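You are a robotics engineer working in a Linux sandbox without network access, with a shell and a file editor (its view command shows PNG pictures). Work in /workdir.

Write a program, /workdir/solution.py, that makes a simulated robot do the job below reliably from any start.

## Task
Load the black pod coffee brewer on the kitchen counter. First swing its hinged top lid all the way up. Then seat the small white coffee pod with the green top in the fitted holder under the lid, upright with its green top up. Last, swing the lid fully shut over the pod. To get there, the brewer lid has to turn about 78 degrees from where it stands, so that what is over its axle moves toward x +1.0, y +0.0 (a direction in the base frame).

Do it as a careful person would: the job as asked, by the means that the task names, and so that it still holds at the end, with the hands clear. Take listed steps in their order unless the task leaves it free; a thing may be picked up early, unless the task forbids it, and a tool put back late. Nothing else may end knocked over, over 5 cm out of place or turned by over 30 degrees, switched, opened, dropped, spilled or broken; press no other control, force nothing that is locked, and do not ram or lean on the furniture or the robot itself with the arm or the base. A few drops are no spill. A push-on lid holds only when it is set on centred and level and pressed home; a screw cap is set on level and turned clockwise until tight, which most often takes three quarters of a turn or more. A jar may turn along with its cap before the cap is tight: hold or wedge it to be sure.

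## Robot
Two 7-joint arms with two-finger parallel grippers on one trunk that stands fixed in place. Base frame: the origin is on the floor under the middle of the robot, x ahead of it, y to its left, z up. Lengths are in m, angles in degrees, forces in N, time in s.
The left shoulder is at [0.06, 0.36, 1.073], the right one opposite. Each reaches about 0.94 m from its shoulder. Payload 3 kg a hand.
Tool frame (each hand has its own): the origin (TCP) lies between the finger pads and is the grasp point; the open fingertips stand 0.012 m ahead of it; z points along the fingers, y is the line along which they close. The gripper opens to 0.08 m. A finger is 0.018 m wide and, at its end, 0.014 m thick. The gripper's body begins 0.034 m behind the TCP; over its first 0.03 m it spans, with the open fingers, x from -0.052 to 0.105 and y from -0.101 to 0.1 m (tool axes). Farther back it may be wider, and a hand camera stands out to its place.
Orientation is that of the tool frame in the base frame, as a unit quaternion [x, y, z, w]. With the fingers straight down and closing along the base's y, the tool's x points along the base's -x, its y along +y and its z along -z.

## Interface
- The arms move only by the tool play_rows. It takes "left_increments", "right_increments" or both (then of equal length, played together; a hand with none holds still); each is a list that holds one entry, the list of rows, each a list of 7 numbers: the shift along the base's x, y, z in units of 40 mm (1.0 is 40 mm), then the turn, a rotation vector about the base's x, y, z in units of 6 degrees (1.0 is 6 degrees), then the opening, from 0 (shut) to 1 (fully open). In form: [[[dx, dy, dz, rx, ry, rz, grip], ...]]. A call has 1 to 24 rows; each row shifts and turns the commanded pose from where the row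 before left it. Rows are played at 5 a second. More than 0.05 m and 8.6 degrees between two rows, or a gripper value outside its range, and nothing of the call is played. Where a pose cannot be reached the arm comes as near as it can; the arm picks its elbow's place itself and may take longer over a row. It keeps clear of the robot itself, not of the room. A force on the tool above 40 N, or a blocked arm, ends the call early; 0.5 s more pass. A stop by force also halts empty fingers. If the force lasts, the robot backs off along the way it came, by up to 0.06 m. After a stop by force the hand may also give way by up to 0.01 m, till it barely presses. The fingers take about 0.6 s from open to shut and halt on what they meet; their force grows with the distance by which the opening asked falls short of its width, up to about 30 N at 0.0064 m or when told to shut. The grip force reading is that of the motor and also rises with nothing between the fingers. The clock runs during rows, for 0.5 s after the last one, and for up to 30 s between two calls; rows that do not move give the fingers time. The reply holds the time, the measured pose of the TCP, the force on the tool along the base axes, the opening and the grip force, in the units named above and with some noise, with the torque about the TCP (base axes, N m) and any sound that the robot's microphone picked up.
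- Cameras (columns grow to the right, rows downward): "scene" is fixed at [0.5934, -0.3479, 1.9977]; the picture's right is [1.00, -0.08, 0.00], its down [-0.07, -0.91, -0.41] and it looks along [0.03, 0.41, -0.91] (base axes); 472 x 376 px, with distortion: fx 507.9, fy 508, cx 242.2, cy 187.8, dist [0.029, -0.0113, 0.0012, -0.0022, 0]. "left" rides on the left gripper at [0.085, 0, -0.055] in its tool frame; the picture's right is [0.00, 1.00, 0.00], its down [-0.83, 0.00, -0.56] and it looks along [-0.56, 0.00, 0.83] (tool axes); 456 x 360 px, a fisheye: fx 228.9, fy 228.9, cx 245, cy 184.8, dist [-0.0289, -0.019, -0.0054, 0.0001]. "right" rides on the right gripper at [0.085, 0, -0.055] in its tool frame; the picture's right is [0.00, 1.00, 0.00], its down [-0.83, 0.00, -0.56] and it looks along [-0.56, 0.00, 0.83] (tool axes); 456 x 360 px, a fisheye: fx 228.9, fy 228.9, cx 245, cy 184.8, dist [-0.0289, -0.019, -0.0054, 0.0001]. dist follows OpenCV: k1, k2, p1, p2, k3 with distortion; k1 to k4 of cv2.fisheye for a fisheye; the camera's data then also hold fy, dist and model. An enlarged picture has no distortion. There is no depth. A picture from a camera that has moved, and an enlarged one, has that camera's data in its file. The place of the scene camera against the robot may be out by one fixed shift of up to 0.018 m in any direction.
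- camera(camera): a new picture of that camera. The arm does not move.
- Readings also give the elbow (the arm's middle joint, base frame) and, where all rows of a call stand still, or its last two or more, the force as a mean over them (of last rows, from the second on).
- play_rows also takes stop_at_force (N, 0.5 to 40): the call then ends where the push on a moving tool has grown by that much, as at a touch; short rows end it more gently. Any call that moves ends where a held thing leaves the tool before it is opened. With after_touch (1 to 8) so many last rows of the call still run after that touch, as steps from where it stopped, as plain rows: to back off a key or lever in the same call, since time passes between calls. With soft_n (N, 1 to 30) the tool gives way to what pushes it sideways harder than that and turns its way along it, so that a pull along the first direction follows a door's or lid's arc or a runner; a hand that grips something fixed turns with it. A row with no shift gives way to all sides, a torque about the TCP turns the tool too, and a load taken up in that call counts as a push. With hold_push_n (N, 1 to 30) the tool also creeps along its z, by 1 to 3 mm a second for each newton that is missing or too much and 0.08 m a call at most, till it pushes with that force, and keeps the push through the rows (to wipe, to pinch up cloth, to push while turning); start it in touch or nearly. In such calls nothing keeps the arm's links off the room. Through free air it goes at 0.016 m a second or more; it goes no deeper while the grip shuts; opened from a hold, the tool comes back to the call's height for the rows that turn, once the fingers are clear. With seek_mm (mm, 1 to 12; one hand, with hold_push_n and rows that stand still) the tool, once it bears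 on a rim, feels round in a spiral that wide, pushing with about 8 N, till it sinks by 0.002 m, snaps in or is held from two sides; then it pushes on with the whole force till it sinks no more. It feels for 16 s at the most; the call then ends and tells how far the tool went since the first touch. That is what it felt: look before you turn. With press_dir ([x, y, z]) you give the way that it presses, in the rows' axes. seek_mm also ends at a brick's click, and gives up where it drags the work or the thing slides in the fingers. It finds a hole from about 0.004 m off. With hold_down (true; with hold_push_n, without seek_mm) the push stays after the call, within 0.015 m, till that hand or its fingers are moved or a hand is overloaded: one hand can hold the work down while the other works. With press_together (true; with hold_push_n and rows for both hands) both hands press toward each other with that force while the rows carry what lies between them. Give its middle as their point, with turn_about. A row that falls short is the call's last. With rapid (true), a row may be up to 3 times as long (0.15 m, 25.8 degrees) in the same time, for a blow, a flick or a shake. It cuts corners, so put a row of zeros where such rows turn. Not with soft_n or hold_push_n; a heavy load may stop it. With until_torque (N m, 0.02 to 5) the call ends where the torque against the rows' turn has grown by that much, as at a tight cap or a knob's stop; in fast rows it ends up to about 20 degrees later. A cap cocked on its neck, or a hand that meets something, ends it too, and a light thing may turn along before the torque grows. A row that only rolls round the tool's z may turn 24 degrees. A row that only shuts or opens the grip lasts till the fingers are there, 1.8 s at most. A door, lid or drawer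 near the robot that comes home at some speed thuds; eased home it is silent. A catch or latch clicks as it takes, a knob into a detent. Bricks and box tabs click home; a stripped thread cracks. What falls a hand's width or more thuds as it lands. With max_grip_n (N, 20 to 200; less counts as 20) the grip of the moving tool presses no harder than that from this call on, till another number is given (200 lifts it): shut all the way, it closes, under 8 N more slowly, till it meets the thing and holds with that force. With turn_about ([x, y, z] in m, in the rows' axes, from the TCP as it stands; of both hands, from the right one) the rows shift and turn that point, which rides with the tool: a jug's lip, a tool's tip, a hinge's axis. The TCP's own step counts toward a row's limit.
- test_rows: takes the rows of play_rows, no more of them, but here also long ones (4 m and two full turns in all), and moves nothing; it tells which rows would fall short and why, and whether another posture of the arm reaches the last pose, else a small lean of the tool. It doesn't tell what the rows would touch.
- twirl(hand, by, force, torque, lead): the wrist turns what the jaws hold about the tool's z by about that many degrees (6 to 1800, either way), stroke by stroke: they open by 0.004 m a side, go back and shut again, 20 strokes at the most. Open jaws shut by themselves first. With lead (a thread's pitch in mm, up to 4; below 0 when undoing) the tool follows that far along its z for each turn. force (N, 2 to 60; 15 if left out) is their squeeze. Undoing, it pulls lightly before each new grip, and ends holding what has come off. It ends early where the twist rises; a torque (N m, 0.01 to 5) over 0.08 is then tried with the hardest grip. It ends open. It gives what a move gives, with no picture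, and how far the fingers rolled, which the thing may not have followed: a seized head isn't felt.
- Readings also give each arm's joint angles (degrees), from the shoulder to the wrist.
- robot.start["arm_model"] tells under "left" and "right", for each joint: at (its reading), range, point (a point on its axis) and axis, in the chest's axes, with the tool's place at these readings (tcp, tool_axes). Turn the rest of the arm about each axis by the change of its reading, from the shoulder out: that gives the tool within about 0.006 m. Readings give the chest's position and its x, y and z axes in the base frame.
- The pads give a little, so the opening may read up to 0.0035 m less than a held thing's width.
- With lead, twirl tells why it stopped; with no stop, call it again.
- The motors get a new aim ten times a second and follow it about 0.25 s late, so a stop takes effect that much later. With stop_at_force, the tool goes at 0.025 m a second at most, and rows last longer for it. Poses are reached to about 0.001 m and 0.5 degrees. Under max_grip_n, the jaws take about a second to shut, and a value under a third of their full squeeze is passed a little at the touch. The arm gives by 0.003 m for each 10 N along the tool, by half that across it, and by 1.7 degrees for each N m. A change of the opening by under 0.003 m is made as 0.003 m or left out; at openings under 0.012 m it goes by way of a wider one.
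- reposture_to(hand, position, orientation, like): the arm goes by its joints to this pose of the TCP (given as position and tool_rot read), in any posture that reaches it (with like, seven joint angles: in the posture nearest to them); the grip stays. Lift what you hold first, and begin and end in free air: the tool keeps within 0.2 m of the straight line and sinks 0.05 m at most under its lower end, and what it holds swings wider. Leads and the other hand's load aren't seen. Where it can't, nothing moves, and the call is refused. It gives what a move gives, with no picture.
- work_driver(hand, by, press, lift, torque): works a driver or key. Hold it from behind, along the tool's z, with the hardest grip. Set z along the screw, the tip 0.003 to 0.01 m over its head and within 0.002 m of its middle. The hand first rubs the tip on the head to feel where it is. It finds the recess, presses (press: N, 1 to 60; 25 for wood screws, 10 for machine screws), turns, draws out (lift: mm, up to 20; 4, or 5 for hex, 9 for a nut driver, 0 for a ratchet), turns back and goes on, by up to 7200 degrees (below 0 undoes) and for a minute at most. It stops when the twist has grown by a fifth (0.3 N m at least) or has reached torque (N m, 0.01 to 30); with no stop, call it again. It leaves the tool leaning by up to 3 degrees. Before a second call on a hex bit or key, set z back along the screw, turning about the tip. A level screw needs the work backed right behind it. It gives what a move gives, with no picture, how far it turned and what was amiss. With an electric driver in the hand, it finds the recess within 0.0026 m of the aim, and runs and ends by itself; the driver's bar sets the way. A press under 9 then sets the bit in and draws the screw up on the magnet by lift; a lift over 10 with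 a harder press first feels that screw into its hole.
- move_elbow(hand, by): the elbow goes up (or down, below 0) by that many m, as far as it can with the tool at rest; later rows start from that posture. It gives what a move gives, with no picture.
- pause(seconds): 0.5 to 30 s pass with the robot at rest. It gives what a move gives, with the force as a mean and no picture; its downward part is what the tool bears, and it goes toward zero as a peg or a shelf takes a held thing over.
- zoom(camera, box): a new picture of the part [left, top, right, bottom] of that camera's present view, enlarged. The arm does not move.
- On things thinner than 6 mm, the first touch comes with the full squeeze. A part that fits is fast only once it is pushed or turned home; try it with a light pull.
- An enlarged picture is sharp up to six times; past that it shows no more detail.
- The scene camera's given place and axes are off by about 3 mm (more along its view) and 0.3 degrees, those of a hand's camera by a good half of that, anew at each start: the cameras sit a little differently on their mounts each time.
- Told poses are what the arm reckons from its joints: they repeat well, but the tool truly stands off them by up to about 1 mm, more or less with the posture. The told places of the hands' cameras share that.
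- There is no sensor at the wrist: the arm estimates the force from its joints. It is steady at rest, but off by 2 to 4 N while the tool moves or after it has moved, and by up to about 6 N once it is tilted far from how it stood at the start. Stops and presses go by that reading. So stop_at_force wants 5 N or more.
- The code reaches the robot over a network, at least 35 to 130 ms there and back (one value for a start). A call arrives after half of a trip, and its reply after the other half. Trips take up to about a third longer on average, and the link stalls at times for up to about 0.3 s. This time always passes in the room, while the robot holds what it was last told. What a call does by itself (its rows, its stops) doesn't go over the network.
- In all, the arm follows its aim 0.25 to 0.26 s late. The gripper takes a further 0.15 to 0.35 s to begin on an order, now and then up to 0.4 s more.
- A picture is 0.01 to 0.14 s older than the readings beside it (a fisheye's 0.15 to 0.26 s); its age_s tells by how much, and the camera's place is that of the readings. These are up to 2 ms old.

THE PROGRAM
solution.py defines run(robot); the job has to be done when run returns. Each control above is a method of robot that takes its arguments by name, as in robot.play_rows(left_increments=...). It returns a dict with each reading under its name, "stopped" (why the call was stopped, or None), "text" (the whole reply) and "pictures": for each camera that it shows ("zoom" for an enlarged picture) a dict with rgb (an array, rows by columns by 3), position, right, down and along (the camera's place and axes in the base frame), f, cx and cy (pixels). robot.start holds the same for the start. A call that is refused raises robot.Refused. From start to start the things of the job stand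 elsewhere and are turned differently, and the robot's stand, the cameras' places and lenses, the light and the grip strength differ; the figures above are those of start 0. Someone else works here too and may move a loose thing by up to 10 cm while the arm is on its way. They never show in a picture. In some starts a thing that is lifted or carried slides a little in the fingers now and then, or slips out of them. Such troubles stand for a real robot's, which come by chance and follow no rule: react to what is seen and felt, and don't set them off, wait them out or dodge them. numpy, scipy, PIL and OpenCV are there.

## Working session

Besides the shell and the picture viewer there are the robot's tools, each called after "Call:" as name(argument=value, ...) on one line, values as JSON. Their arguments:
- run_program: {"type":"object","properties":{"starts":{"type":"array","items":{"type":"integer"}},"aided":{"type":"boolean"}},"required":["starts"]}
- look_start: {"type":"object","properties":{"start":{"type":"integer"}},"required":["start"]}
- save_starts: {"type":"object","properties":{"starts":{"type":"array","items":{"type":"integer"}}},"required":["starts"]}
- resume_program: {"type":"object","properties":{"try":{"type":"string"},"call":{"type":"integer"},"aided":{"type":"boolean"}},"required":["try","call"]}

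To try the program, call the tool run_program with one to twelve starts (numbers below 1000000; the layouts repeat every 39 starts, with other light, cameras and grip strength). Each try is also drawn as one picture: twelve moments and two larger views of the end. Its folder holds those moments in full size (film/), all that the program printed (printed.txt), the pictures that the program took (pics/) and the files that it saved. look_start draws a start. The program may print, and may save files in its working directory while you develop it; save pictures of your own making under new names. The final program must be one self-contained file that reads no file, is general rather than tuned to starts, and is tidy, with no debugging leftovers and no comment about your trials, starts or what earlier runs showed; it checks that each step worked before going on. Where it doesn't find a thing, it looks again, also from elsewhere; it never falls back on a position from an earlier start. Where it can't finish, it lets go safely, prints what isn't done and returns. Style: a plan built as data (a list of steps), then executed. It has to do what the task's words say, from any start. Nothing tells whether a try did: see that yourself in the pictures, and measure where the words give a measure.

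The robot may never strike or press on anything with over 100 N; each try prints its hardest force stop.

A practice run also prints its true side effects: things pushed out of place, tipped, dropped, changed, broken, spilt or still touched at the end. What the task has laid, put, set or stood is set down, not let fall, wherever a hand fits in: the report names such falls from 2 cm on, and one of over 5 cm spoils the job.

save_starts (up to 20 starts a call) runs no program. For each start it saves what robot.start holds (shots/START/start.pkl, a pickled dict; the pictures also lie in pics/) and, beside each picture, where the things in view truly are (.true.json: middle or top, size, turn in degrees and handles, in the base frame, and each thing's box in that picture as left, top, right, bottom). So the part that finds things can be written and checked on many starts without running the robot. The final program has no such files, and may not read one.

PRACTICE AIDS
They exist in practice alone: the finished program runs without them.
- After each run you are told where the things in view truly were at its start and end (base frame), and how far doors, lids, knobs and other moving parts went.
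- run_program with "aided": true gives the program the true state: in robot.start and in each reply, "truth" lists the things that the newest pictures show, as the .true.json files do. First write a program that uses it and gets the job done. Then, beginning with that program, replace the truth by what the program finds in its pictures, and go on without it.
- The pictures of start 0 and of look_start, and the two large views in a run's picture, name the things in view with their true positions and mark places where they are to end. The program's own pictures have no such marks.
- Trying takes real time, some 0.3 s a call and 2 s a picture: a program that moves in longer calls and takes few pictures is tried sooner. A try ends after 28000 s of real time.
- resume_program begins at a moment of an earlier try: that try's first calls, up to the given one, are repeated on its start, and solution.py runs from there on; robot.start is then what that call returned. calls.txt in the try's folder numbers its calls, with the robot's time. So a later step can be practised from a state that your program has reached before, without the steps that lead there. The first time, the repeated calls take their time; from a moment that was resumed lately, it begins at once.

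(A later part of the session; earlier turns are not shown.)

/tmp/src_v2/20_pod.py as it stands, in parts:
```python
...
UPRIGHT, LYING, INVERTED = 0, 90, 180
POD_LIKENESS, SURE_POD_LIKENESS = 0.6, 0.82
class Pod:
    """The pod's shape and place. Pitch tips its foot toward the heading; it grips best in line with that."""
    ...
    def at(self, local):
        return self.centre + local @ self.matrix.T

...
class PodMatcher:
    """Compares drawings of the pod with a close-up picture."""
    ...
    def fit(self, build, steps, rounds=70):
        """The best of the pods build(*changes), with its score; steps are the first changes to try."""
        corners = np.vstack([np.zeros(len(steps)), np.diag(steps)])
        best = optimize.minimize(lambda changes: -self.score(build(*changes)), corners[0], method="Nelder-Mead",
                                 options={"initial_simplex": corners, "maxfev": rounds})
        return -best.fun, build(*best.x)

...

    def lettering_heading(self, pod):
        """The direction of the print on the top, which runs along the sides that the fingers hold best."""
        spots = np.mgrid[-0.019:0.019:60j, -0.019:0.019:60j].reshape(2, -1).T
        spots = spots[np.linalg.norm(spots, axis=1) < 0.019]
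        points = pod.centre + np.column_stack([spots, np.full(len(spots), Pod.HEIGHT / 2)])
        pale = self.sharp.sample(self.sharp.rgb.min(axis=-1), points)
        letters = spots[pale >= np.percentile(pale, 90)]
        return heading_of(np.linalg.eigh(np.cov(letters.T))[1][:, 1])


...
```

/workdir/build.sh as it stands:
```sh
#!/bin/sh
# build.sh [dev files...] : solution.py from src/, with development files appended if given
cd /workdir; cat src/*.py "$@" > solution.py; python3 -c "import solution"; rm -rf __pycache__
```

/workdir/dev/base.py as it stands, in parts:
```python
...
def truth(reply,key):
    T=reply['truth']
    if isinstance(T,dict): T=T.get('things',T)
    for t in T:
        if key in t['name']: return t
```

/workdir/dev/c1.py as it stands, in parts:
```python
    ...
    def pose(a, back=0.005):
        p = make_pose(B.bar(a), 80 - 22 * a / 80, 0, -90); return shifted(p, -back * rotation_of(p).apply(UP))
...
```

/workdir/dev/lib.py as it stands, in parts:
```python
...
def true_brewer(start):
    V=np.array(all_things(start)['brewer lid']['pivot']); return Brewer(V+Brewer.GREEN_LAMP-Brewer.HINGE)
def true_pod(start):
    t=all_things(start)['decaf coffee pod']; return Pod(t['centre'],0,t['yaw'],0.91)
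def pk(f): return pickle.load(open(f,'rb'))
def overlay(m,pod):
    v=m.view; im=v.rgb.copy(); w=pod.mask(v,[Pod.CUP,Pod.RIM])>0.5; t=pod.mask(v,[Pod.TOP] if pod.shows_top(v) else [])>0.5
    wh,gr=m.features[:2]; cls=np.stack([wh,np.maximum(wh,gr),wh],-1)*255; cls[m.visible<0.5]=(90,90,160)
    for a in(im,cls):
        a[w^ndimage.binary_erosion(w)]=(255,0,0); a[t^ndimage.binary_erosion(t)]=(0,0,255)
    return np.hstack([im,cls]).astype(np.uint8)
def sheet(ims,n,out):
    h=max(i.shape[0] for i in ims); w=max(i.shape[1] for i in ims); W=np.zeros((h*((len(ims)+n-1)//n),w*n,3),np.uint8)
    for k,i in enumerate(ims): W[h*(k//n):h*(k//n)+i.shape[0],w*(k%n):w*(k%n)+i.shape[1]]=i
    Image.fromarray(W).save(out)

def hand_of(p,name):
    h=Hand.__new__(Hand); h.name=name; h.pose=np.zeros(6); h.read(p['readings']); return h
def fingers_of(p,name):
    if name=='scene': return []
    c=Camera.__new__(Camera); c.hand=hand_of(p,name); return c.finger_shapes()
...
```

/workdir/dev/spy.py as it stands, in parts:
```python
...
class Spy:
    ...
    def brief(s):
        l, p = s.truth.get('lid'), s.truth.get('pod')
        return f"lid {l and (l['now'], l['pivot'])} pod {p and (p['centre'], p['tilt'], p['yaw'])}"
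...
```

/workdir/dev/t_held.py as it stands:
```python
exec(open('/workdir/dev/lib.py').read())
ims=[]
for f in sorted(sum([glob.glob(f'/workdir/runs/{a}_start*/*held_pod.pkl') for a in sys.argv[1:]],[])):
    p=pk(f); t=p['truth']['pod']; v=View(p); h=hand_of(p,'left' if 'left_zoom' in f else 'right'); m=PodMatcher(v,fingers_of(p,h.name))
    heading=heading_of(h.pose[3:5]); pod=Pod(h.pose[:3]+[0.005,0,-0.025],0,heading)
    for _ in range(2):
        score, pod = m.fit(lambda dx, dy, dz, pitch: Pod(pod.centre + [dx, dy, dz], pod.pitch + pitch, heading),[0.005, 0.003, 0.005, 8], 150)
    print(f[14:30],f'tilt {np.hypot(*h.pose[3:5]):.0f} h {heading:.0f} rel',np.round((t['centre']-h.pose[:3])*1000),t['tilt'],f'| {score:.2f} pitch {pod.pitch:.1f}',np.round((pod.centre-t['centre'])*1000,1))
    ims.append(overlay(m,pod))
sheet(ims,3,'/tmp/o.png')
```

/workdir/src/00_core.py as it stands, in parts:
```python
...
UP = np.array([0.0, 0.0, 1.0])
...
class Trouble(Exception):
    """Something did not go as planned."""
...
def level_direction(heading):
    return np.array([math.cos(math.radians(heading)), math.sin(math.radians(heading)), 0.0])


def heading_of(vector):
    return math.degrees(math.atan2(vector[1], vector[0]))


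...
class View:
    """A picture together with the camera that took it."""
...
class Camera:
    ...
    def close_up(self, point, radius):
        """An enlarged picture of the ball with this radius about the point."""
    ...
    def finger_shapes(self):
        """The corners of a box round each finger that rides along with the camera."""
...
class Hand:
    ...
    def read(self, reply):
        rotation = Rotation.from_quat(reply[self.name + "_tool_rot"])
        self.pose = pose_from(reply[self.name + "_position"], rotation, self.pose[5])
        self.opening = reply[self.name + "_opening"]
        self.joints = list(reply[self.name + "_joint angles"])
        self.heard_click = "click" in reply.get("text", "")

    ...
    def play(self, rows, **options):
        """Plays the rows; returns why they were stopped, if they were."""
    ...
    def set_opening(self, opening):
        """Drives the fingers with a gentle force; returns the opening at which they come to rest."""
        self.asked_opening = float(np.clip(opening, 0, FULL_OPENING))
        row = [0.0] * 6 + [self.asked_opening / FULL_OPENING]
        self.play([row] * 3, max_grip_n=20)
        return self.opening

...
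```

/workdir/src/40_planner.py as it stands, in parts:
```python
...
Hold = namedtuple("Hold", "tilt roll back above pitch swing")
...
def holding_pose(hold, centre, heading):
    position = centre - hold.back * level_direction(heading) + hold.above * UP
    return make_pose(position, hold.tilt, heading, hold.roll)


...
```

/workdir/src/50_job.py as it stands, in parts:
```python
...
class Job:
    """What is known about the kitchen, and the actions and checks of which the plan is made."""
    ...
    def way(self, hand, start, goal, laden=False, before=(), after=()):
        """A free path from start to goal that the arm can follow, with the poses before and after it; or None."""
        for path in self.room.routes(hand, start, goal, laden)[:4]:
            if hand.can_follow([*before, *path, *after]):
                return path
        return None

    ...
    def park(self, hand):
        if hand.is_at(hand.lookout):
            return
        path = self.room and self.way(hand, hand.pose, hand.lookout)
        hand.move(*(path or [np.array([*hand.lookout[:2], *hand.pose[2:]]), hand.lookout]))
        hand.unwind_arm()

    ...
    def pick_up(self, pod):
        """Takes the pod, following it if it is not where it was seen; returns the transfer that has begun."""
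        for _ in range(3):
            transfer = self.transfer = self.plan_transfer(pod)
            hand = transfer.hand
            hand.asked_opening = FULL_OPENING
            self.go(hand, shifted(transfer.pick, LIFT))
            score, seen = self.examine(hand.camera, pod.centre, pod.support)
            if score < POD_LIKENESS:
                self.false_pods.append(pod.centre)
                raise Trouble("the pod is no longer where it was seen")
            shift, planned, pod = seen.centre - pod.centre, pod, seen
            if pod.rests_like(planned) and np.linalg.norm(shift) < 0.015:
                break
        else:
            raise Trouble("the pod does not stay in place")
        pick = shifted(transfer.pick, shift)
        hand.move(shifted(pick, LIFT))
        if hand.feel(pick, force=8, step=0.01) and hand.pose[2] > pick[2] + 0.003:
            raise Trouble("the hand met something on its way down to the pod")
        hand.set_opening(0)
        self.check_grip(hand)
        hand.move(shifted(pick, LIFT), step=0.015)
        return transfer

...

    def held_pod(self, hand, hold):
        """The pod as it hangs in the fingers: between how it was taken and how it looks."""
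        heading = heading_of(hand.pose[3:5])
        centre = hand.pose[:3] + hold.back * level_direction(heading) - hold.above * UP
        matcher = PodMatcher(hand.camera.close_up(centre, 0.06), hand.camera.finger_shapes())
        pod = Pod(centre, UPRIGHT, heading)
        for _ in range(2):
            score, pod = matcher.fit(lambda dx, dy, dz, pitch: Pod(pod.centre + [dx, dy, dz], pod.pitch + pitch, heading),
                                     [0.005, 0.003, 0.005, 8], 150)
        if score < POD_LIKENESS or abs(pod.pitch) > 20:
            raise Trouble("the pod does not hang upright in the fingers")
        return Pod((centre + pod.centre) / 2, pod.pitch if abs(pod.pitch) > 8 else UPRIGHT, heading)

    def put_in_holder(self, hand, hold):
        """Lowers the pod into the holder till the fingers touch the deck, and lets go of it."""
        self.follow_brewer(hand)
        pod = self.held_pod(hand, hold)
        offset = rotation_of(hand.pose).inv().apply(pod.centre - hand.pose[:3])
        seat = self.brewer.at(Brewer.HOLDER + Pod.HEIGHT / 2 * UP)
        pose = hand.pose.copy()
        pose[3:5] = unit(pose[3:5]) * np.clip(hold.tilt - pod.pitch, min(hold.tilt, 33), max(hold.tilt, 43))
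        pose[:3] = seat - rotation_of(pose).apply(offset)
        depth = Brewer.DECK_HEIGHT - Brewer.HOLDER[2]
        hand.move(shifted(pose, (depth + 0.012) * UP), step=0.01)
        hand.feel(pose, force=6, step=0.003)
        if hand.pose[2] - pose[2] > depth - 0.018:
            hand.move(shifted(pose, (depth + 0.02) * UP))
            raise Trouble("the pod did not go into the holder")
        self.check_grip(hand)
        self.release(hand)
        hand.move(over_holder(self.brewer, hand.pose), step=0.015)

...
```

```bash
cd /workdir && python3 dev/t_held.py 014 015 016; grep -h "^# held_pod" runs/016_*/log.txt | cut -c1-120; grep -h "^# \(examine\|held\|follow\|face_h\)" runs/016_start5/log.txt runs/015_start38/log.txt runs/016_start35/log.txt| cut -c1-170
```

```text
014_start10/p089 tilt 40 h -1 rel [  9.  -1. -27.] 0 | 0.99 pitch 3.1 [-1.4 -1.7 -1.5]
014_start13/p044 tilt 40 h -0 rel [  4.  -2. -27.] 0 | 0.99 pitch 2.7 [-0.9  1.5  2.3]
014_start17/p072 tilt 40 h -1 rel [  4.  -0. -28.] 4 | 0.99 pitch -0.1 [-2.   1.   0.3]
014_start22/p154 tilt 40 h -0 rel [ 12.   0. -25.] 1 | 0.99 pitch 2.6 [0.7 0.7 1.1]
014_start25/p068 tilt 35 h -1 rel [  2.  -0. -27.] 1 | 0.99 pitch -0.6 [ 0.7 -0.4  0.9]
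014_start26/p088 tilt 35 h -1 rel [  3.  -0. -25.] 1 | 0.99 pitch 1.4 [-0.2  0.1  2.4]
014_start31/p070 tilt 40 h -1 rel [  1.  -0. -25.] 1 | 0.99 pitch -2.4 [ 2.6  1.7 -0.5]
014_start35/p116 tilt 40 h -0 rel [ 11.  -0. -25.] 1 | 0.99 pitch 1.4 [0.5 1.2 0.4]
014_start38/p044 tilt 40 h -6 rel [  2.  -1. -26.] 1 | 0.99 pitch 3.2 [1.9 0.4 2.2]
014_start7/p077_ tilt 40 h -6 rel [  2.  -2. -25.] 0 | 0.99 pitch 3.0 [ 0.5 -2.3  1.1]
014_start8/p044_ tilt 35 h -1 rel [  7.   0. -25.] 0 | 0.98 pitch -1.5 [ 0.9 -2.1 -3.6]
015_start21/p066 tilt 40 h -1 rel [ -0.   0. -26.] 0 | 0.99 pitch 0.6 [-0.8  0.6  2.6]
015_start24/p043 tilt 40 h -1 rel [  5.   1. -25.] 0 | 0.99 pitch 2.8 [-4.3  0.1  1.4]
015_start26/p078 tilt 40 h -1 rel [  4.   0. -26.] 0 | 0.99 pitch 0.4 [ 0.4 -0.1  1.9]
015_start27/p061 tilt 40 h -0 rel [  2.  -0. -30.] 0 | 0.99 pitch 3.0 [-0.5  1.6  1.7]
015_start28/p067 tilt 40 h 1 rel [  5.  -0. -29.] 1 | 0.99 pitch 1.1 [ 1.8  1.2 -2.7]
015_start3/p043_ tilt 40 h -1 rel [ -5.  -0. -25.] 0 | 0.99 pitch 4.0 [0.4 2.1 0.3]
015_start31/p098 tilt 40 h -0 rel [  1.   0. -24.] 0 | 0.99 pitch 2.4 [0.1 1.6 1.7]
015_start38/p049 tilt 40 h -0 rel [ -9.   1. -26.] 0 | 0.86 pitch -1.0 [ 8.2  1.5 -0.2]
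016_start1/p043_ tilt 40 h -0 rel [  5.  -0. -27.] 0 | 0.99 pitch 1.1 [-2.6 -0.2  1.1]
016_start11/p043 tilt 40 h -1 rel [ -0.  -0. -25.] 1 | 0.99 pitch 2.8 [0.6 1.1 1.9]
016_start12/p043 tilt 40 h -1 rel [  4.  -0. -31.] 8 | 0.99 pitch -4.4 [-2.8 -0.2  1.5]
016_start14/p078 tilt 40 h -5 rel [  4.  -0. -25.] 0 | 0.99 pitch 3.1 [-3.4  1.9  1.5]
016_start18/p071 tilt 40 h -0 rel [ 11.  -2. -22.] 2 | 0.99 pitch 3.9 [-1.   1.2 -0.7]
016_start2/p043_ tilt 40 h -1 rel [ 10.   1. -26.] 0 | 0.99 pitch 2.7 [-3.9 -0.8  1. ]
016_start27/p043 tilt 40 h -1 rel [ -2.  -0. -31.] 5 | 0.97 pitch 1.3 [ 3.2  1.4 -0.9]
016_start31/p085 tilt 40 h -1 rel [  0.   0. -25.] 1 | 0.99 pitch 5.5 [-1.2  1.4  2.4]
016_start35/p123 tilt 40 h -0 rel [ 12.  -1. -26.] 0 | 0.99 pitch 4.8 [-1.2  1.2  1.7]
016_start4/p043_ tilt 40 h -6 rel [  7.   1. -25.] 1 | 0.99 pitch 2.9 [-3.3  0.1  0.7]
016_start5/p064_ tilt 40 h -0 rel [ 10.   0. -25.] 1 | 0.99 pitch 2.5 [-4.4 -0.6  0.6]
016_start6/p043_ tilt 40 h -2 rel [  3.   1. -25.] 1 | 0.99 pitch 5.4 [-3.1 -0.5  2.8]
# held_pod: pitch 0 h -0 at [ 0.716 -0.07   1.201] err [-2.7 -0.1  1.8] tilt 0 yaw 90.0
# held_pod: pitch 0 h -1 at [ 0.764 -0.12   1.2  ] err [2.4 0.7 0.8] tilt 1 yaw -91.0
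# held_pod: pitch 0 h -1 at [ 0.712 -0.122  1.198] err [-2.1  0.   3.7] tilt 8 yaw 179.0
# held_pod: pitch 0 h -5 at [ 0.711 -0.12   1.201] err [-2.3  0.9  1. ] tilt 0 yaw -6.0
# held_pod: pitch 0 h -0 at [ 0.814 -0.121  1.201] err [-0.8  1.3 -2.3] tilt 2 yaw 0.0
# held_pod: pitch 0 h -1 at [ 0.815 -0.123  1.201] err [-5.2 -0.8  1.2] tilt 0 yaw 179.0
# held_pod: pitch 0 h -1 at [ 0.815 -0.069  1.196] err [3.9 0.8 2.8] tilt 5 yaw -91.0
# held_pod: pitch 0 h -1 at [ 0.816 -0.167  1.201] err [0.7 0.5 1.1] tilt 1 yaw -92.0
# held_pod: pitch 0 h -0 at [ 0.769 -0.168  1.2  ] err [-5.2  0.9  1.4] tilt 0 yaw 90.0
# held_pod: pitch 0 h -6 at [ 0.717 -0.12   1.2  ] err [-3.2 -0.4  0.4] tilt 1 yaw 85.0
# held_pod: pitch 0 h -0 at [ 0.768 -0.17   1.2  ] err [-6.1 -0.4  0.6] tilt 1 yaw -89.0
# held_pod: pitch 0 h -2 at [ 0.763 -0.07   1.202] err [-1.  -0.6  1.1] tilt 1 yaw -2.0
# face_handle: 0.0 lid (-0.0, [0.845, -0.17, 1.172]) pod ([0.708, 0.05, 0.932], 0, -106.0) lamp [ 0.7303 -0.1703  1.1191] head -0.3
# face_handle: 79.6 lid (80.0, [0.845, -0.17, 1.172]) pod ([0.708, 0.05, 0.932], 0, -106.0) lamp [ 0.7303 -0.1703  1.1195] head -0.3
# examine: left 0.94 pitch 0 h 75 at [0.71  0.048 0.931] err [ 1.9 -2.1 -0.5] tilt 0 yaw -106.0
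# examine: right 0.78 pitch 0 h 81 at [0.804 0.059 0.931] err [ 0.8 -2.7 -0.5] tilt 0 yaw -100.0
# examine: right 0.94 pitch 0 h 81 at [0.8   0.061 0.931] err [-3.5 -0.9 -0.5] tilt 0 yaw -100.0
# follow_brewer: [ 0.8463 -0.1708  0.9095]
# held_pod: pitch 0 h -0 at [ 0.768 -0.17   1.2  ] err [-6.1 -0.4  0.6] tilt 1 yaw -89.0
# follow_brewer: [ 0.8463 -0.1708  0.9095]
# face_handle: 79.6 lid (80.0, [0.845, -0.17, 1.172]) pod ([0.79, -0.167, 1.132], 0, -88.0) lamp [ 0.7303 -0.1703  1.1195] head -0.3
# face_handle: 0.2 lid (-0.0, [0.845, -0.17, 1.172]) pod ([0.79, -0.167, 1.132], 0, -88.0) lamp [ 0.7303 -0.1703  1.1195] head -0.3
# face_handle: 0.0 lid (-0.0, [0.845, -0.07, 1.172]) pod ([0.779, 0.392, 0.932], 0, -78.0) lamp [ 0.7268 -0.0723  1.1219] head -0.9
# face_handle: 80.0 lid (79.9, [0.845, -0.07, 1.172]) pod ([0.779, 0.392, 0.932], 0, -78.0) lamp [ 0.7268 -0.0723  1.1209] head -0.9
# examine: left 0.87 pitch 0 h 102 at [0.79  0.392 0.933] err [10.9  0.3  0.9] tilt 0 yaw -78.0
# examine: left 0.84 pitch 0 h 102 at [0.782 0.394 0.933] err [2.9 2.  0.9] tilt 0 yaw -78.0
# follow_brewer: [ 0.8428 -0.0741  0.9109]
# held_pod: pitch 0 h -0 at [ 0.759 -0.073  1.2  ] err [ 7.7 -0.4  1.4] tilt 0 yaw -96.0
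# follow_brewer: [ 0.8428 -0.0741  0.9109]
# face_handle: 80.0 lid (79.8, [0.845, -0.07, 1.172]) pod ([0.775, -0.072, 1.132], 0, -96.0) lamp [ 0.7268 -0.0723  1.1209] head -0.9
# face_handle: 0.0 lid (-0.0, [0.845, -0.07, 1.172]) pod ([0.776, -0.072, 1.132], 0, -96.0) lamp [ 0.7268 -0.0723  1.1209] head -0.9
# face_handle: 0.0 lid (-0.0, [0.845, -0.17, 1.172]) pod ([0.877, 0.235, 0.932], 0, -104.0) lamp [ 0.7285 -0.1695  1.1219] head -0.2
# face_handle: 80.0 lid (79.9, [0.845, -0.171, 1.172]) pod ([0.877, 0.235, 0.932], 0, -104.0) lamp [ 0.7285 -0.1695  1.1207] head -0.2
# examine: left 0.90 pitch 0 h 77 at [0.873 0.233 0.933] err [-4.3 -2.2  0.7] tilt 0 yaw -104.0
# examine: left 0.95 pitch 0 h 77 at [0.877 0.232 0.933] err [-0.2 -2.5  0.7] tilt 0 yaw -104.0
# examine: left 0.93 pitch 0 h 165 at [0.716 0.185 0.933] err [-3.  -1.8  0.7] tilt 0 yaw 165.0
# examine: right 0.81 pitch 0 h 165 at [0.719 0.188 0.933] err [-0.   1.2  0.7] tilt 0 yaw 165.0
# follow_brewer: [ 0.8445 -0.1699  0.9107]
# examine: left 0.93 pitch 0 h 168 at [0.695 0.112 0.933] err [-2.1 -1.7  0.7] tilt 0 yaw 167.0
# examine: right 0.90 pitch 0 h 167 at [0.696 0.115 0.933] err [-0.7  1.1  0.7] tilt 0 yaw 167.0
# follow_brewer: [ 0.8445 -0.1699  0.9107]
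# examine: left 0.93 pitch 0 h 176 at [0.689 0.108 0.933] err [-2.8 -2.8  0.7] tilt 0 yaw 175.0
# examine: right 0.81 pitch 0 h 176 at [0.692 0.111 0.933] err [-0.5 -0.4  0.7] tilt 0 yaw 175.0
# follow_brewer: [ 0.8445 -0.1699  0.9107]
# held_pod: pitch 0 h -0 at [ 0.769 -0.168  1.2  ] err [-5.2  0.9  1.4] tilt 0 yaw 90.0
# follow_brewer: [ 0.8445 -0.1699  0.9107]
# face_handle: 80.0 lid (79.9, [0.845, -0.171, 1.172]) pod ([0.789, -0.17, 1.132], 0, 90.0) lamp [ 0.7285 -0.1695  1.1207] head -0.2
# face_handle: 0.0 lid (-0.0, [0.845, -0.171, 1.172]) pod ([0.789, -0.17, 1.132], 0, 90.0) lamp [ 0.7285 -0.1695  1.1207] head -0.2
```

```bash
cd /workdir && cat > dev/t_held2.py <<'E'
exec(open('/workdir/dev/lib.py').read())
ims=[];E=[]
for f in sorted(sum([glob.glob(f'/workdir/runs/{a}_start*/*held_pod.pkl') for a in sys.argv[1:]],[])):
    p=pk(f); t=p['truth']['pod']; v=View(p); h=hand_of(p,'left' if 'left_zoom' in f else 'right'); m=PodMatcher(v,fingers_of(p,h.name))
    heading=heading_of(h.pose[3:5]); c=h.pose[:3]+[0.003,0,-0.025]
    def refit(pod): return m.fit(lambda dx, dy, dz, pitch: Pod(pod.centre + [dx, dy, dz], pod.pitch + pitch, heading),[0.005, 0.003, 0.005, 8], 120)
    fits=[refit(Pod(c+d*level_direction(heading),0,heading)) for d in (-0.01,0,0.008)]
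    score,pod=refit(max(fits,key=lambda f:f[0])[1])
    e=(pod.centre-t['centre'])*1000; E.append(e)
    print(f[14:30],'rel',np.round((t['centre']-h.pose[:3])*1000),t['tilt'],f'| {score:.3f} pitch {pod.pitch:.1f}',np.round(e,1),[round(s,3) for s,_ in fits])
    if '5_start38' in f or '6_start5' in f or '6_start12' in f: ims.append(overlay(m,pod))
print(np.mean(E,0),np.std(E,0))
sheet(ims,3,'/tmp/o.png')
E
python3 dev/t_held2.py 015 016
```

```text
015_start21/p066 rel [ -0.   0. -26.] 0 | 0.993 pitch 3.2 [-2.   0.6  3.4] [np.float64(0.992), np.float64(0.993), np.float64(0.824)]
015_start24/p043 rel [  5.   1. -25.] 0 | 0.989 pitch 2.8 [-4.3  0.   1.3] [np.float64(0.986), np.float64(0.987), np.float64(0.865)]
015_start26/p078 rel [  4.   0. -26.] 0 | 0.991 pitch 6.0 [-2.4 -0.   3.7] [np.float64(0.99), np.float64(0.99), np.float64(0.987)]
015_start27/p061 rel [  2.  -0. -30.] 0 | 0.990 pitch 3.3 [-0.5  1.6  1.7] [np.float64(0.99), np.float64(0.99), np.float64(0.976)]
015_start28/p067 rel [  5.  -0. -29.] 1 | 0.987 pitch 1.2 [ 1.7  1.2 -2.7] [np.float64(0.931), np.float64(0.987), np.float64(0.983)]
015_start3/p043_ rel [ -5.  -0. -25.] 0 | 0.991 pitch 3.9 [0.5 2.1 0.3] [np.float64(0.991), np.float64(0.991), np.float64(0.991)]
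015_start31/p098 rel [  1.   0. -24.] 0 | 0.990 pitch 2.6 [-0.2  1.6  1.8] [np.float64(0.989), np.float64(0.988), np.float64(0.99)]
015_start38/p049 rel [ -9.   1. -26.] 0 | 0.990 pitch 3.2 [1.8 0.3 2.6] [np.float64(0.99), np.float64(0.934), np.float64(0.79)]
016_start1/p043_ rel [  5.  -0. -27.] 0 | 0.989 pitch 3.0 [-3.4 -0.2  1.6] [np.float64(0.989), np.float64(0.988), np.float64(0.823)]
016_start11/p043 rel [ -0.  -0. -25.] 1 | 0.991 pitch 1.8 [1.1 1.2 1.6] [np.float64(0.991), np.float64(0.991), np.float64(0.873)]
016_start12/p043 rel [  4.  -0. -31.] 8 | 0.991 pitch -4.3 [-3.  -0.2  1.6] [np.float64(0.991), np.float64(0.991), np.float64(0.785)]
016_start14/p078 rel [  4.  -0. -25.] 0 | 0.990 pitch 3.2 [-3.3  2.   1.5] [np.float64(0.989), np.float64(0.99), np.float64(0.927)]
016_start18/p071 rel [ 11.  -2. -22.] 2 | 0.990 pitch 3.6 [-0.8  1.1 -0.8] [np.float64(0.738), np.float64(0.99), np.float64(0.99)]
016_start2/p043_ rel [ 10.   1. -26.] 0 | 0.990 pitch 2.6 [-3.8 -0.8  0.9] [np.float64(0.99), np.float64(0.99), np.float64(0.99)]
016_start27/p043 rel [ -2.  -0. -31.] 5 | 0.958 pitch 1.6 [1.1 1.3 0.4] [np.float64(0.914), np.float64(0.907), np.float64(0.946)]
016_start31/p085 rel [  0.   0. -25.] 1 | 0.990 pitch 5.5 [-1.1  1.5  2.3] [np.float64(0.989), np.float64(0.989), np.float64(0.99)]
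016_start35/p123 rel [ 12.  -1. -26.] 0 | 0.990 pitch 4.3 [-1.   1.2  1.5] [np.float64(0.855), np.float64(0.99), np.float64(0.99)]
016_start4/p043_ rel [  7.   1. -25.] 1 | 0.989 pitch 2.7 [-3.   0.1  0.5] [np.float64(0.989), np.float64(0.989), np.float64(0.986)]
016_start5/p064_ rel [ 10.   0. -25.] 1 | 0.989 pitch 5.3 [-5.8 -0.5  1.5] [np.float64(0.983), np.float64(0.988), np.float64(0.989)]
016_start6/p043_ rel [  3.   1. -25.] 1 | 0.991 pitch 4.4 [-2.4 -0.6  2.4] [np.float64(0.987), np.float64(0.989), np.float64(0.981)]
[-1.54   0.671  1.372] [2.088 0.884 1.371]
```

View /tmp/o.png

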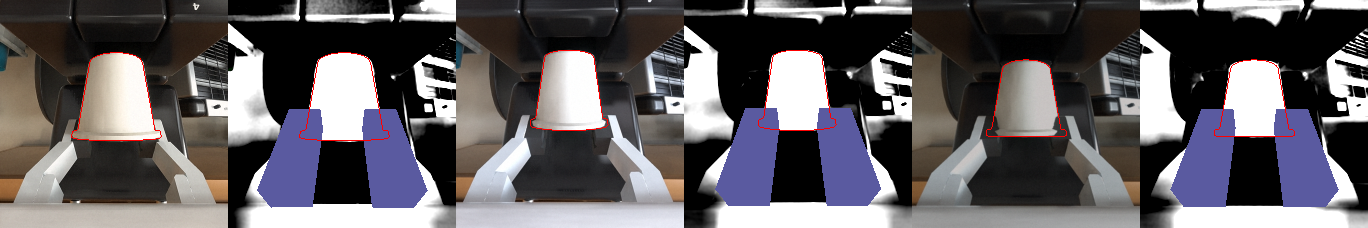

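```bash
cd /workdir && cat > dev/t_held2.py <<'E'
exec(open('/workdir/dev/lib.py').read())
E=[]
for f in sorted(sum([glob.glob(f'/workdir/runs/{a}_start*/*held_pod.pkl') for a in sys.argv[1:]],[])):
    p=pk(f); t=p['truth']['pod']; v=View(p); h=hand_of(p,'left' if 'left_zoom' in f else 'right'); m=PodMatcher(v,fingers_of(p,h.name))
    heading=heading_of(h.pose[3:5]); c=h.pose[:3]+[0.003,0,-0.025]
    def refit(pod,n): return m.fit(lambda dx, dy, dz, pitch=0: Pod(pod.centre + [dx, dy, dz], pod.pitch + pitch, heading),[0.005, 0.003, 0.005, 8][:n], 120)
    fits=[refit(Pod(c+d*level_direction(heading),0,heading),3) for d in (-0.01,0,0.008)]
    s0,p0=max(fits,key=lambda f:f[0]); score,pod=refit(p0,4)
    e=(p0.centre-t['centre'])*1000; E.append(e)
    print(f[14:30],'rel',np.round((t['centre']-h.pose[:3])*1000),t['tilt'],f'| {s0:.3f}',np.round(e,1),f'{score:.3f} pitch {pod.pitch:.1f}')
print(np.mean(E,0),np.std(E,0),np.abs(E).max(0))
E
python3 dev/t_held2.py 014 015 016
```

```text
014_start10/p089 rel [  9.  -1. -27.] 0 | 0.988 [ 0.2 -1.9 -2.6] 0.990 pitch 3.0
014_start13/p044 rel [  4.  -2. -27.] 0 | 0.989 [0.1 1.5 1.5] 0.989 pitch 1.7
014_start17/p072 rel [  4.  -0. -28.] 4 | 0.990 [-2.2  0.9  0.3] 0.990 pitch 0.1
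014_start22/p154 rel [ 12.   0. -25.] 1 | 0.988 [2.  0.7 0.3] 0.989 pitch 3.0
014_start25/p068 rel [  2.  -0. -27.] 1 | 0.961 [-0.4 -0.2  1.4] 0.987 pitch -0.7
014_start26/p088 rel [  3.  -0. -25.] 1 | 0.987 [0.4 0.1 1.9] 0.987 pitch 1.3
014_start31/p070 rel [  1.  -0. -25.] 1 | 0.988 [1.6 1.8 0.2] 0.989 pitch 4.2
014_start35/p116 rel [ 11.  -0. -25.] 1 | 0.987 [ 1.3  1.2 -0. ] 0.988 pitch 2.3
014_start38/p044 rel [  2.  -1. -26.] 1 | 0.990 [3.4 0.2 1.2] 0.991 pitch 3.5
014_start7/p077_ rel [  2.  -2. -25.] 0 | 0.988 [ 1.9 -2.6  0.2] 0.990 pitch 3.5
014_start8/p044_ rel [  7.   0. -25.] 0 | 0.945 [-0.5 -1.9 -2.9] 0.983 pitch -1.6
015_start21/p066 rel [ -0.   0. -26.] 0 | 0.992 [-0.6  0.6  2.4] 0.993 pitch 1.7
015_start24/p043 rel [  5.   1. -25.] 0 | 0.988 [-2.9  0.   0.5] 0.989 pitch 1.6
015_start26/p078 rel [  4.   0. -26.] 0 | 0.989 [ 0.6 -0.1  1.8] 0.990 pitch 3.4
015_start27/p061 rel [  2.  -0. -30.] 0 | 0.988 [1.  1.7 0.7] 0.989 pitch 0.4
015_start28/p067 rel [  5.  -0. -29.] 1 | 0.987 [ 2.3  1.2 -3.1] 0.987 pitch 0.4
015_start3/p043_ rel [ -5.  -0. -25.] 0 | 0.989 [ 2.2  2.1 -0.9] 0.991 pitch 4.1
015_start31/p098 rel [  1.   0. -24.] 0 | 0.990 [1.2 1.5 1.1] 0.990 pitch 1.9
015_start38/p049 rel [ -9.   1. -26.] 0 | 0.988 [3.3 0.1 1.7] 0.991 pitch 5.7
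016_start1/p043_ rel [  5.  -0. -27.] 0 | 0.988 [-2.1 -0.2  0.7] 0.989 pitch 2.4
016_start11/p043 rel [ -0.  -0. -25.] 1 | 0.990 [2.  1.1 1. ] 0.991 pitch 1.1
016_start12/p043 rel [  4.  -0. -31.] 8 | 0.988 [-4.8 -0.2  2.9] 0.991 pitch -4.7
016_start14/p078 rel [  4.  -0. -25.] 0 | 0.989 [-1.6  1.7  0.5] 0.989 pitch 2.3
016_start18/p071 rel [ 11.  -2. -22.] 2 | 0.989 [ 1.2  1.  -1.9] 0.990 pitch 3.9
016_start2/p043_ rel [ 10.   1. -26.] 0 | 0.990 [-2.5 -0.9  0.1] 0.990 pitch 0.5
016_start27/p043 rel [ -2.  -0. -31.] 5 | 0.968 [ 3.5  1.5 -1.2] 0.971 pitch 1.0
016_start31/p085 rel [  0.   0. -25.] 1 | 0.988 [1.5 1.5 0.7] 0.990 pitch 5.8
016_start35/p123 rel [ 12.  -1. -26.] 0 | 0.989 [1.2 1.2 0.2] 0.990 pitch 4.8
016_start4/p043_ rel [  7.   1. -25.] 1 | 0.988 [-1.7 -0.1 -0.2] 0.989 pitch 2.5
016_start5/p064_ rel [ 10.   0. -25.] 1 | 0.988 [-3.1 -0.5 -0.2] 0.989 pitch 1.4
016_start6/p043_ rel [  3.   1. -25.] 1 | 0.989 [-0.4 -0.7  1.2] 0.991 pitch 3.8
[0.259 0.406 0.315] [2.048 1.144 1.431] [4.761 2.56  3.111]
```

```bash
cd /workdir && python3 - <<'E'
def sub(f,a,b):
    s=open(f).read(); assert s.count(a)==1,(f,a,s.count(a)); open(f,'w').write(s.replace(a,b))
j='src/50_job.py'
s=open(j).read()
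a=s.index('    def held_pod('); b=s.index('    def put_in_holder')
s=s[:a]+'''    def held_pod(self, hand, hold):
        """The pod as the hand's camera sees it hang in the fingers."""
        heading = heading_of(hand.pose[3:5])
        centre = hand.pose[:3] + hold.back * level_direction(heading) - hold.above * UP
        score, pod = PodMatcher(hand.camera.close_up(centre, 0.06), hand.camera.finger_shapes()).hanging_pod(centre, heading)
        if score < POD_LIKENESS or abs(pod.pitch) > 20:
            raise Trouble("the pod does not hang upright in the fingers")
        return pod

'''+s[b:]
open(j,'w').write(s)
sub(j,'''            if score < POD_LIKENESS:
                self.false_pods.append(pod.centre)
                raise Trouble("the pod is no longer where it was seen")
            shift, planned, pod = seen.centre - pod.centre, pod, seen
''','''            shift, planned, pod = seen.centre - pod.centre, pod, seen
            if score < (POD_LIKENESS if np.linalg.norm(shift) < 0.03 else SURE_POD_LIKENESS):
                self.false_pods.append(planned.centre)
                raise Trouble("the pod is no longer where it was seen")
''')
sub('src/20_pod.py','''    def lettering_heading(''','''    def hanging_pod(self, place, heading):
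        """The pod that best explains the picture near this place, upright unless it clearly leans, with its score."""
        def refit(pod, steps):
            def moved(dx, dy, dz, pitch=0.0):
                return Pod(pod.centre + [dx, dy, dz], pod.pitch + pitch, heading)
            return self.fit(moved, steps, 120)

        rough = [Pod(place + ahead * level_direction(heading), UPRIGHT, heading) for ahead in (-0.01, 0, 0.008)]
        upright = leaning = max((refit(pod, [0.005, 0.003, 0.005]) for pod in rough), key=lambda found: found[0])
        for _ in range(2):
            leaning = refit(leaning[1], [0.005, 0.003, 0.005, 8])
        return leaning if abs(leaning[1].pitch) > 8 else upright

    def lettering_heading(''')
E
cat > dev/stress.py <<'E'
def before(R):
    global ways_to_take
    seed = int(abs(np.asarray(R.start['pictures']['scene']['rgb']).astype(int).sum())) % 100000
    rng = np.random.default_rng(seed)
    y = R.truth['pod']['centre'][1]
    invert = any(abs(y - v) < 0.0015 for v in INVERT_Y)
    if invert:
        orig = ways_to_take; state = {'n': 0}
        plan = Job.plan_transfer
        def bad(pod):
            if pod.pitch == INVERTED: state['n'] = 9
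            if state['n'] >= 2:
                yield from orig(pod); return
            lying = pod.pitch == LYING
            for quarter, tilt, roll in itertools.product([180] if lying else range(0, 360, 90), (40, 50), (0, 180)):
                back, above = (0.025, 0.010) if lying else (0.010, 0.025)
                yield (holding_pose(Hold(tilt, roll, back, above, 0, 0), pod.centre, pod.heading + quarter),
                       Hold(90 - tilt, 180 - roll, above, back, pod.pitch + 90, 0 if lying else 180), 0)
        ways_to_take = bad
        put = Job.put_down
        def put_down(j, *a):
            put(j, *a); state['n'] += 1
        Job.put_down = put_down
        return
    go = Job.go; left = [1]
    def dropping(j, hand, goal, laden=False):
        if laden and left[0] and j.transfer and j.transfer.seats:
            left[0] -= 1
            for other in j.hands:
                if other is not hand: j.park(other)
            rows = hand.rows(j.way(hand, hand.pose, goal, True), 0.035, 8)
            k = int(rng.integers(0, len(rows)))
            hand.play(rows[:k] + [[0, 0, 0, 0, 0, 0, 0]] * 2); z = hand.pose[:3].copy()
            hand.set_opening(0.05); hand.set_opening(0.05); hand.asked_opening = 0
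            print('# DROP at', z.round(3), f'{k}/{len(rows)}', R.brief())
            raise Trouble('dropped')
        return go(j, hand, goal, laden)
    Job.go = dropping
E
python3 - <<'E'
exec(open('/workdir/dev/lib.py').read())
for s in (15,20,23,29,30,32,33,34,36,37,19,16): print(s,true_pod(s).centre,true_brewer(s).at([0,0,0]))
E
```

```text
15 [0.797 0.02  0.932] [ 0.845 -0.17   0.91 ]
20 [0.713 0.257 0.932] [ 0.845 -0.12   0.91 ]
23 [0.674 0.157 0.932] [ 0.845 -0.12   0.91 ]
29 [0.796 0.146 0.932] [ 0.795 -0.12   0.91 ]
30 [0.722 0.285 0.932] [ 0.845 -0.12   0.91 ]
32 [0.635 0.168 0.932] [ 0.795 -0.12   0.91 ]
33 [0.686 0.18  0.932] [ 0.845 -0.17   0.91 ]
34 [0.659 0.297 0.932] [ 0.795 -0.12   0.91 ]
36 [0.84  0.185 0.932] [ 0.845 -0.12   0.91 ]
37 [0.739 0.103 0.932] [ 0.845 -0.12   0.91 ]
19 [0.753 0.247 0.932] [ 0.845 -0.17   0.91 ]
16 [0.685 0.104 0.932] [ 0.845 -0.12   0.91 ]
```

```bash
cd /workdir && echo "INVERT_Y = (0.02, 0.157, 0.18)" > dev/inv.py && ./build.sh dev/spy.py dev/main.py dev/inv.py dev/stress.py
```

```text
(no output)
```

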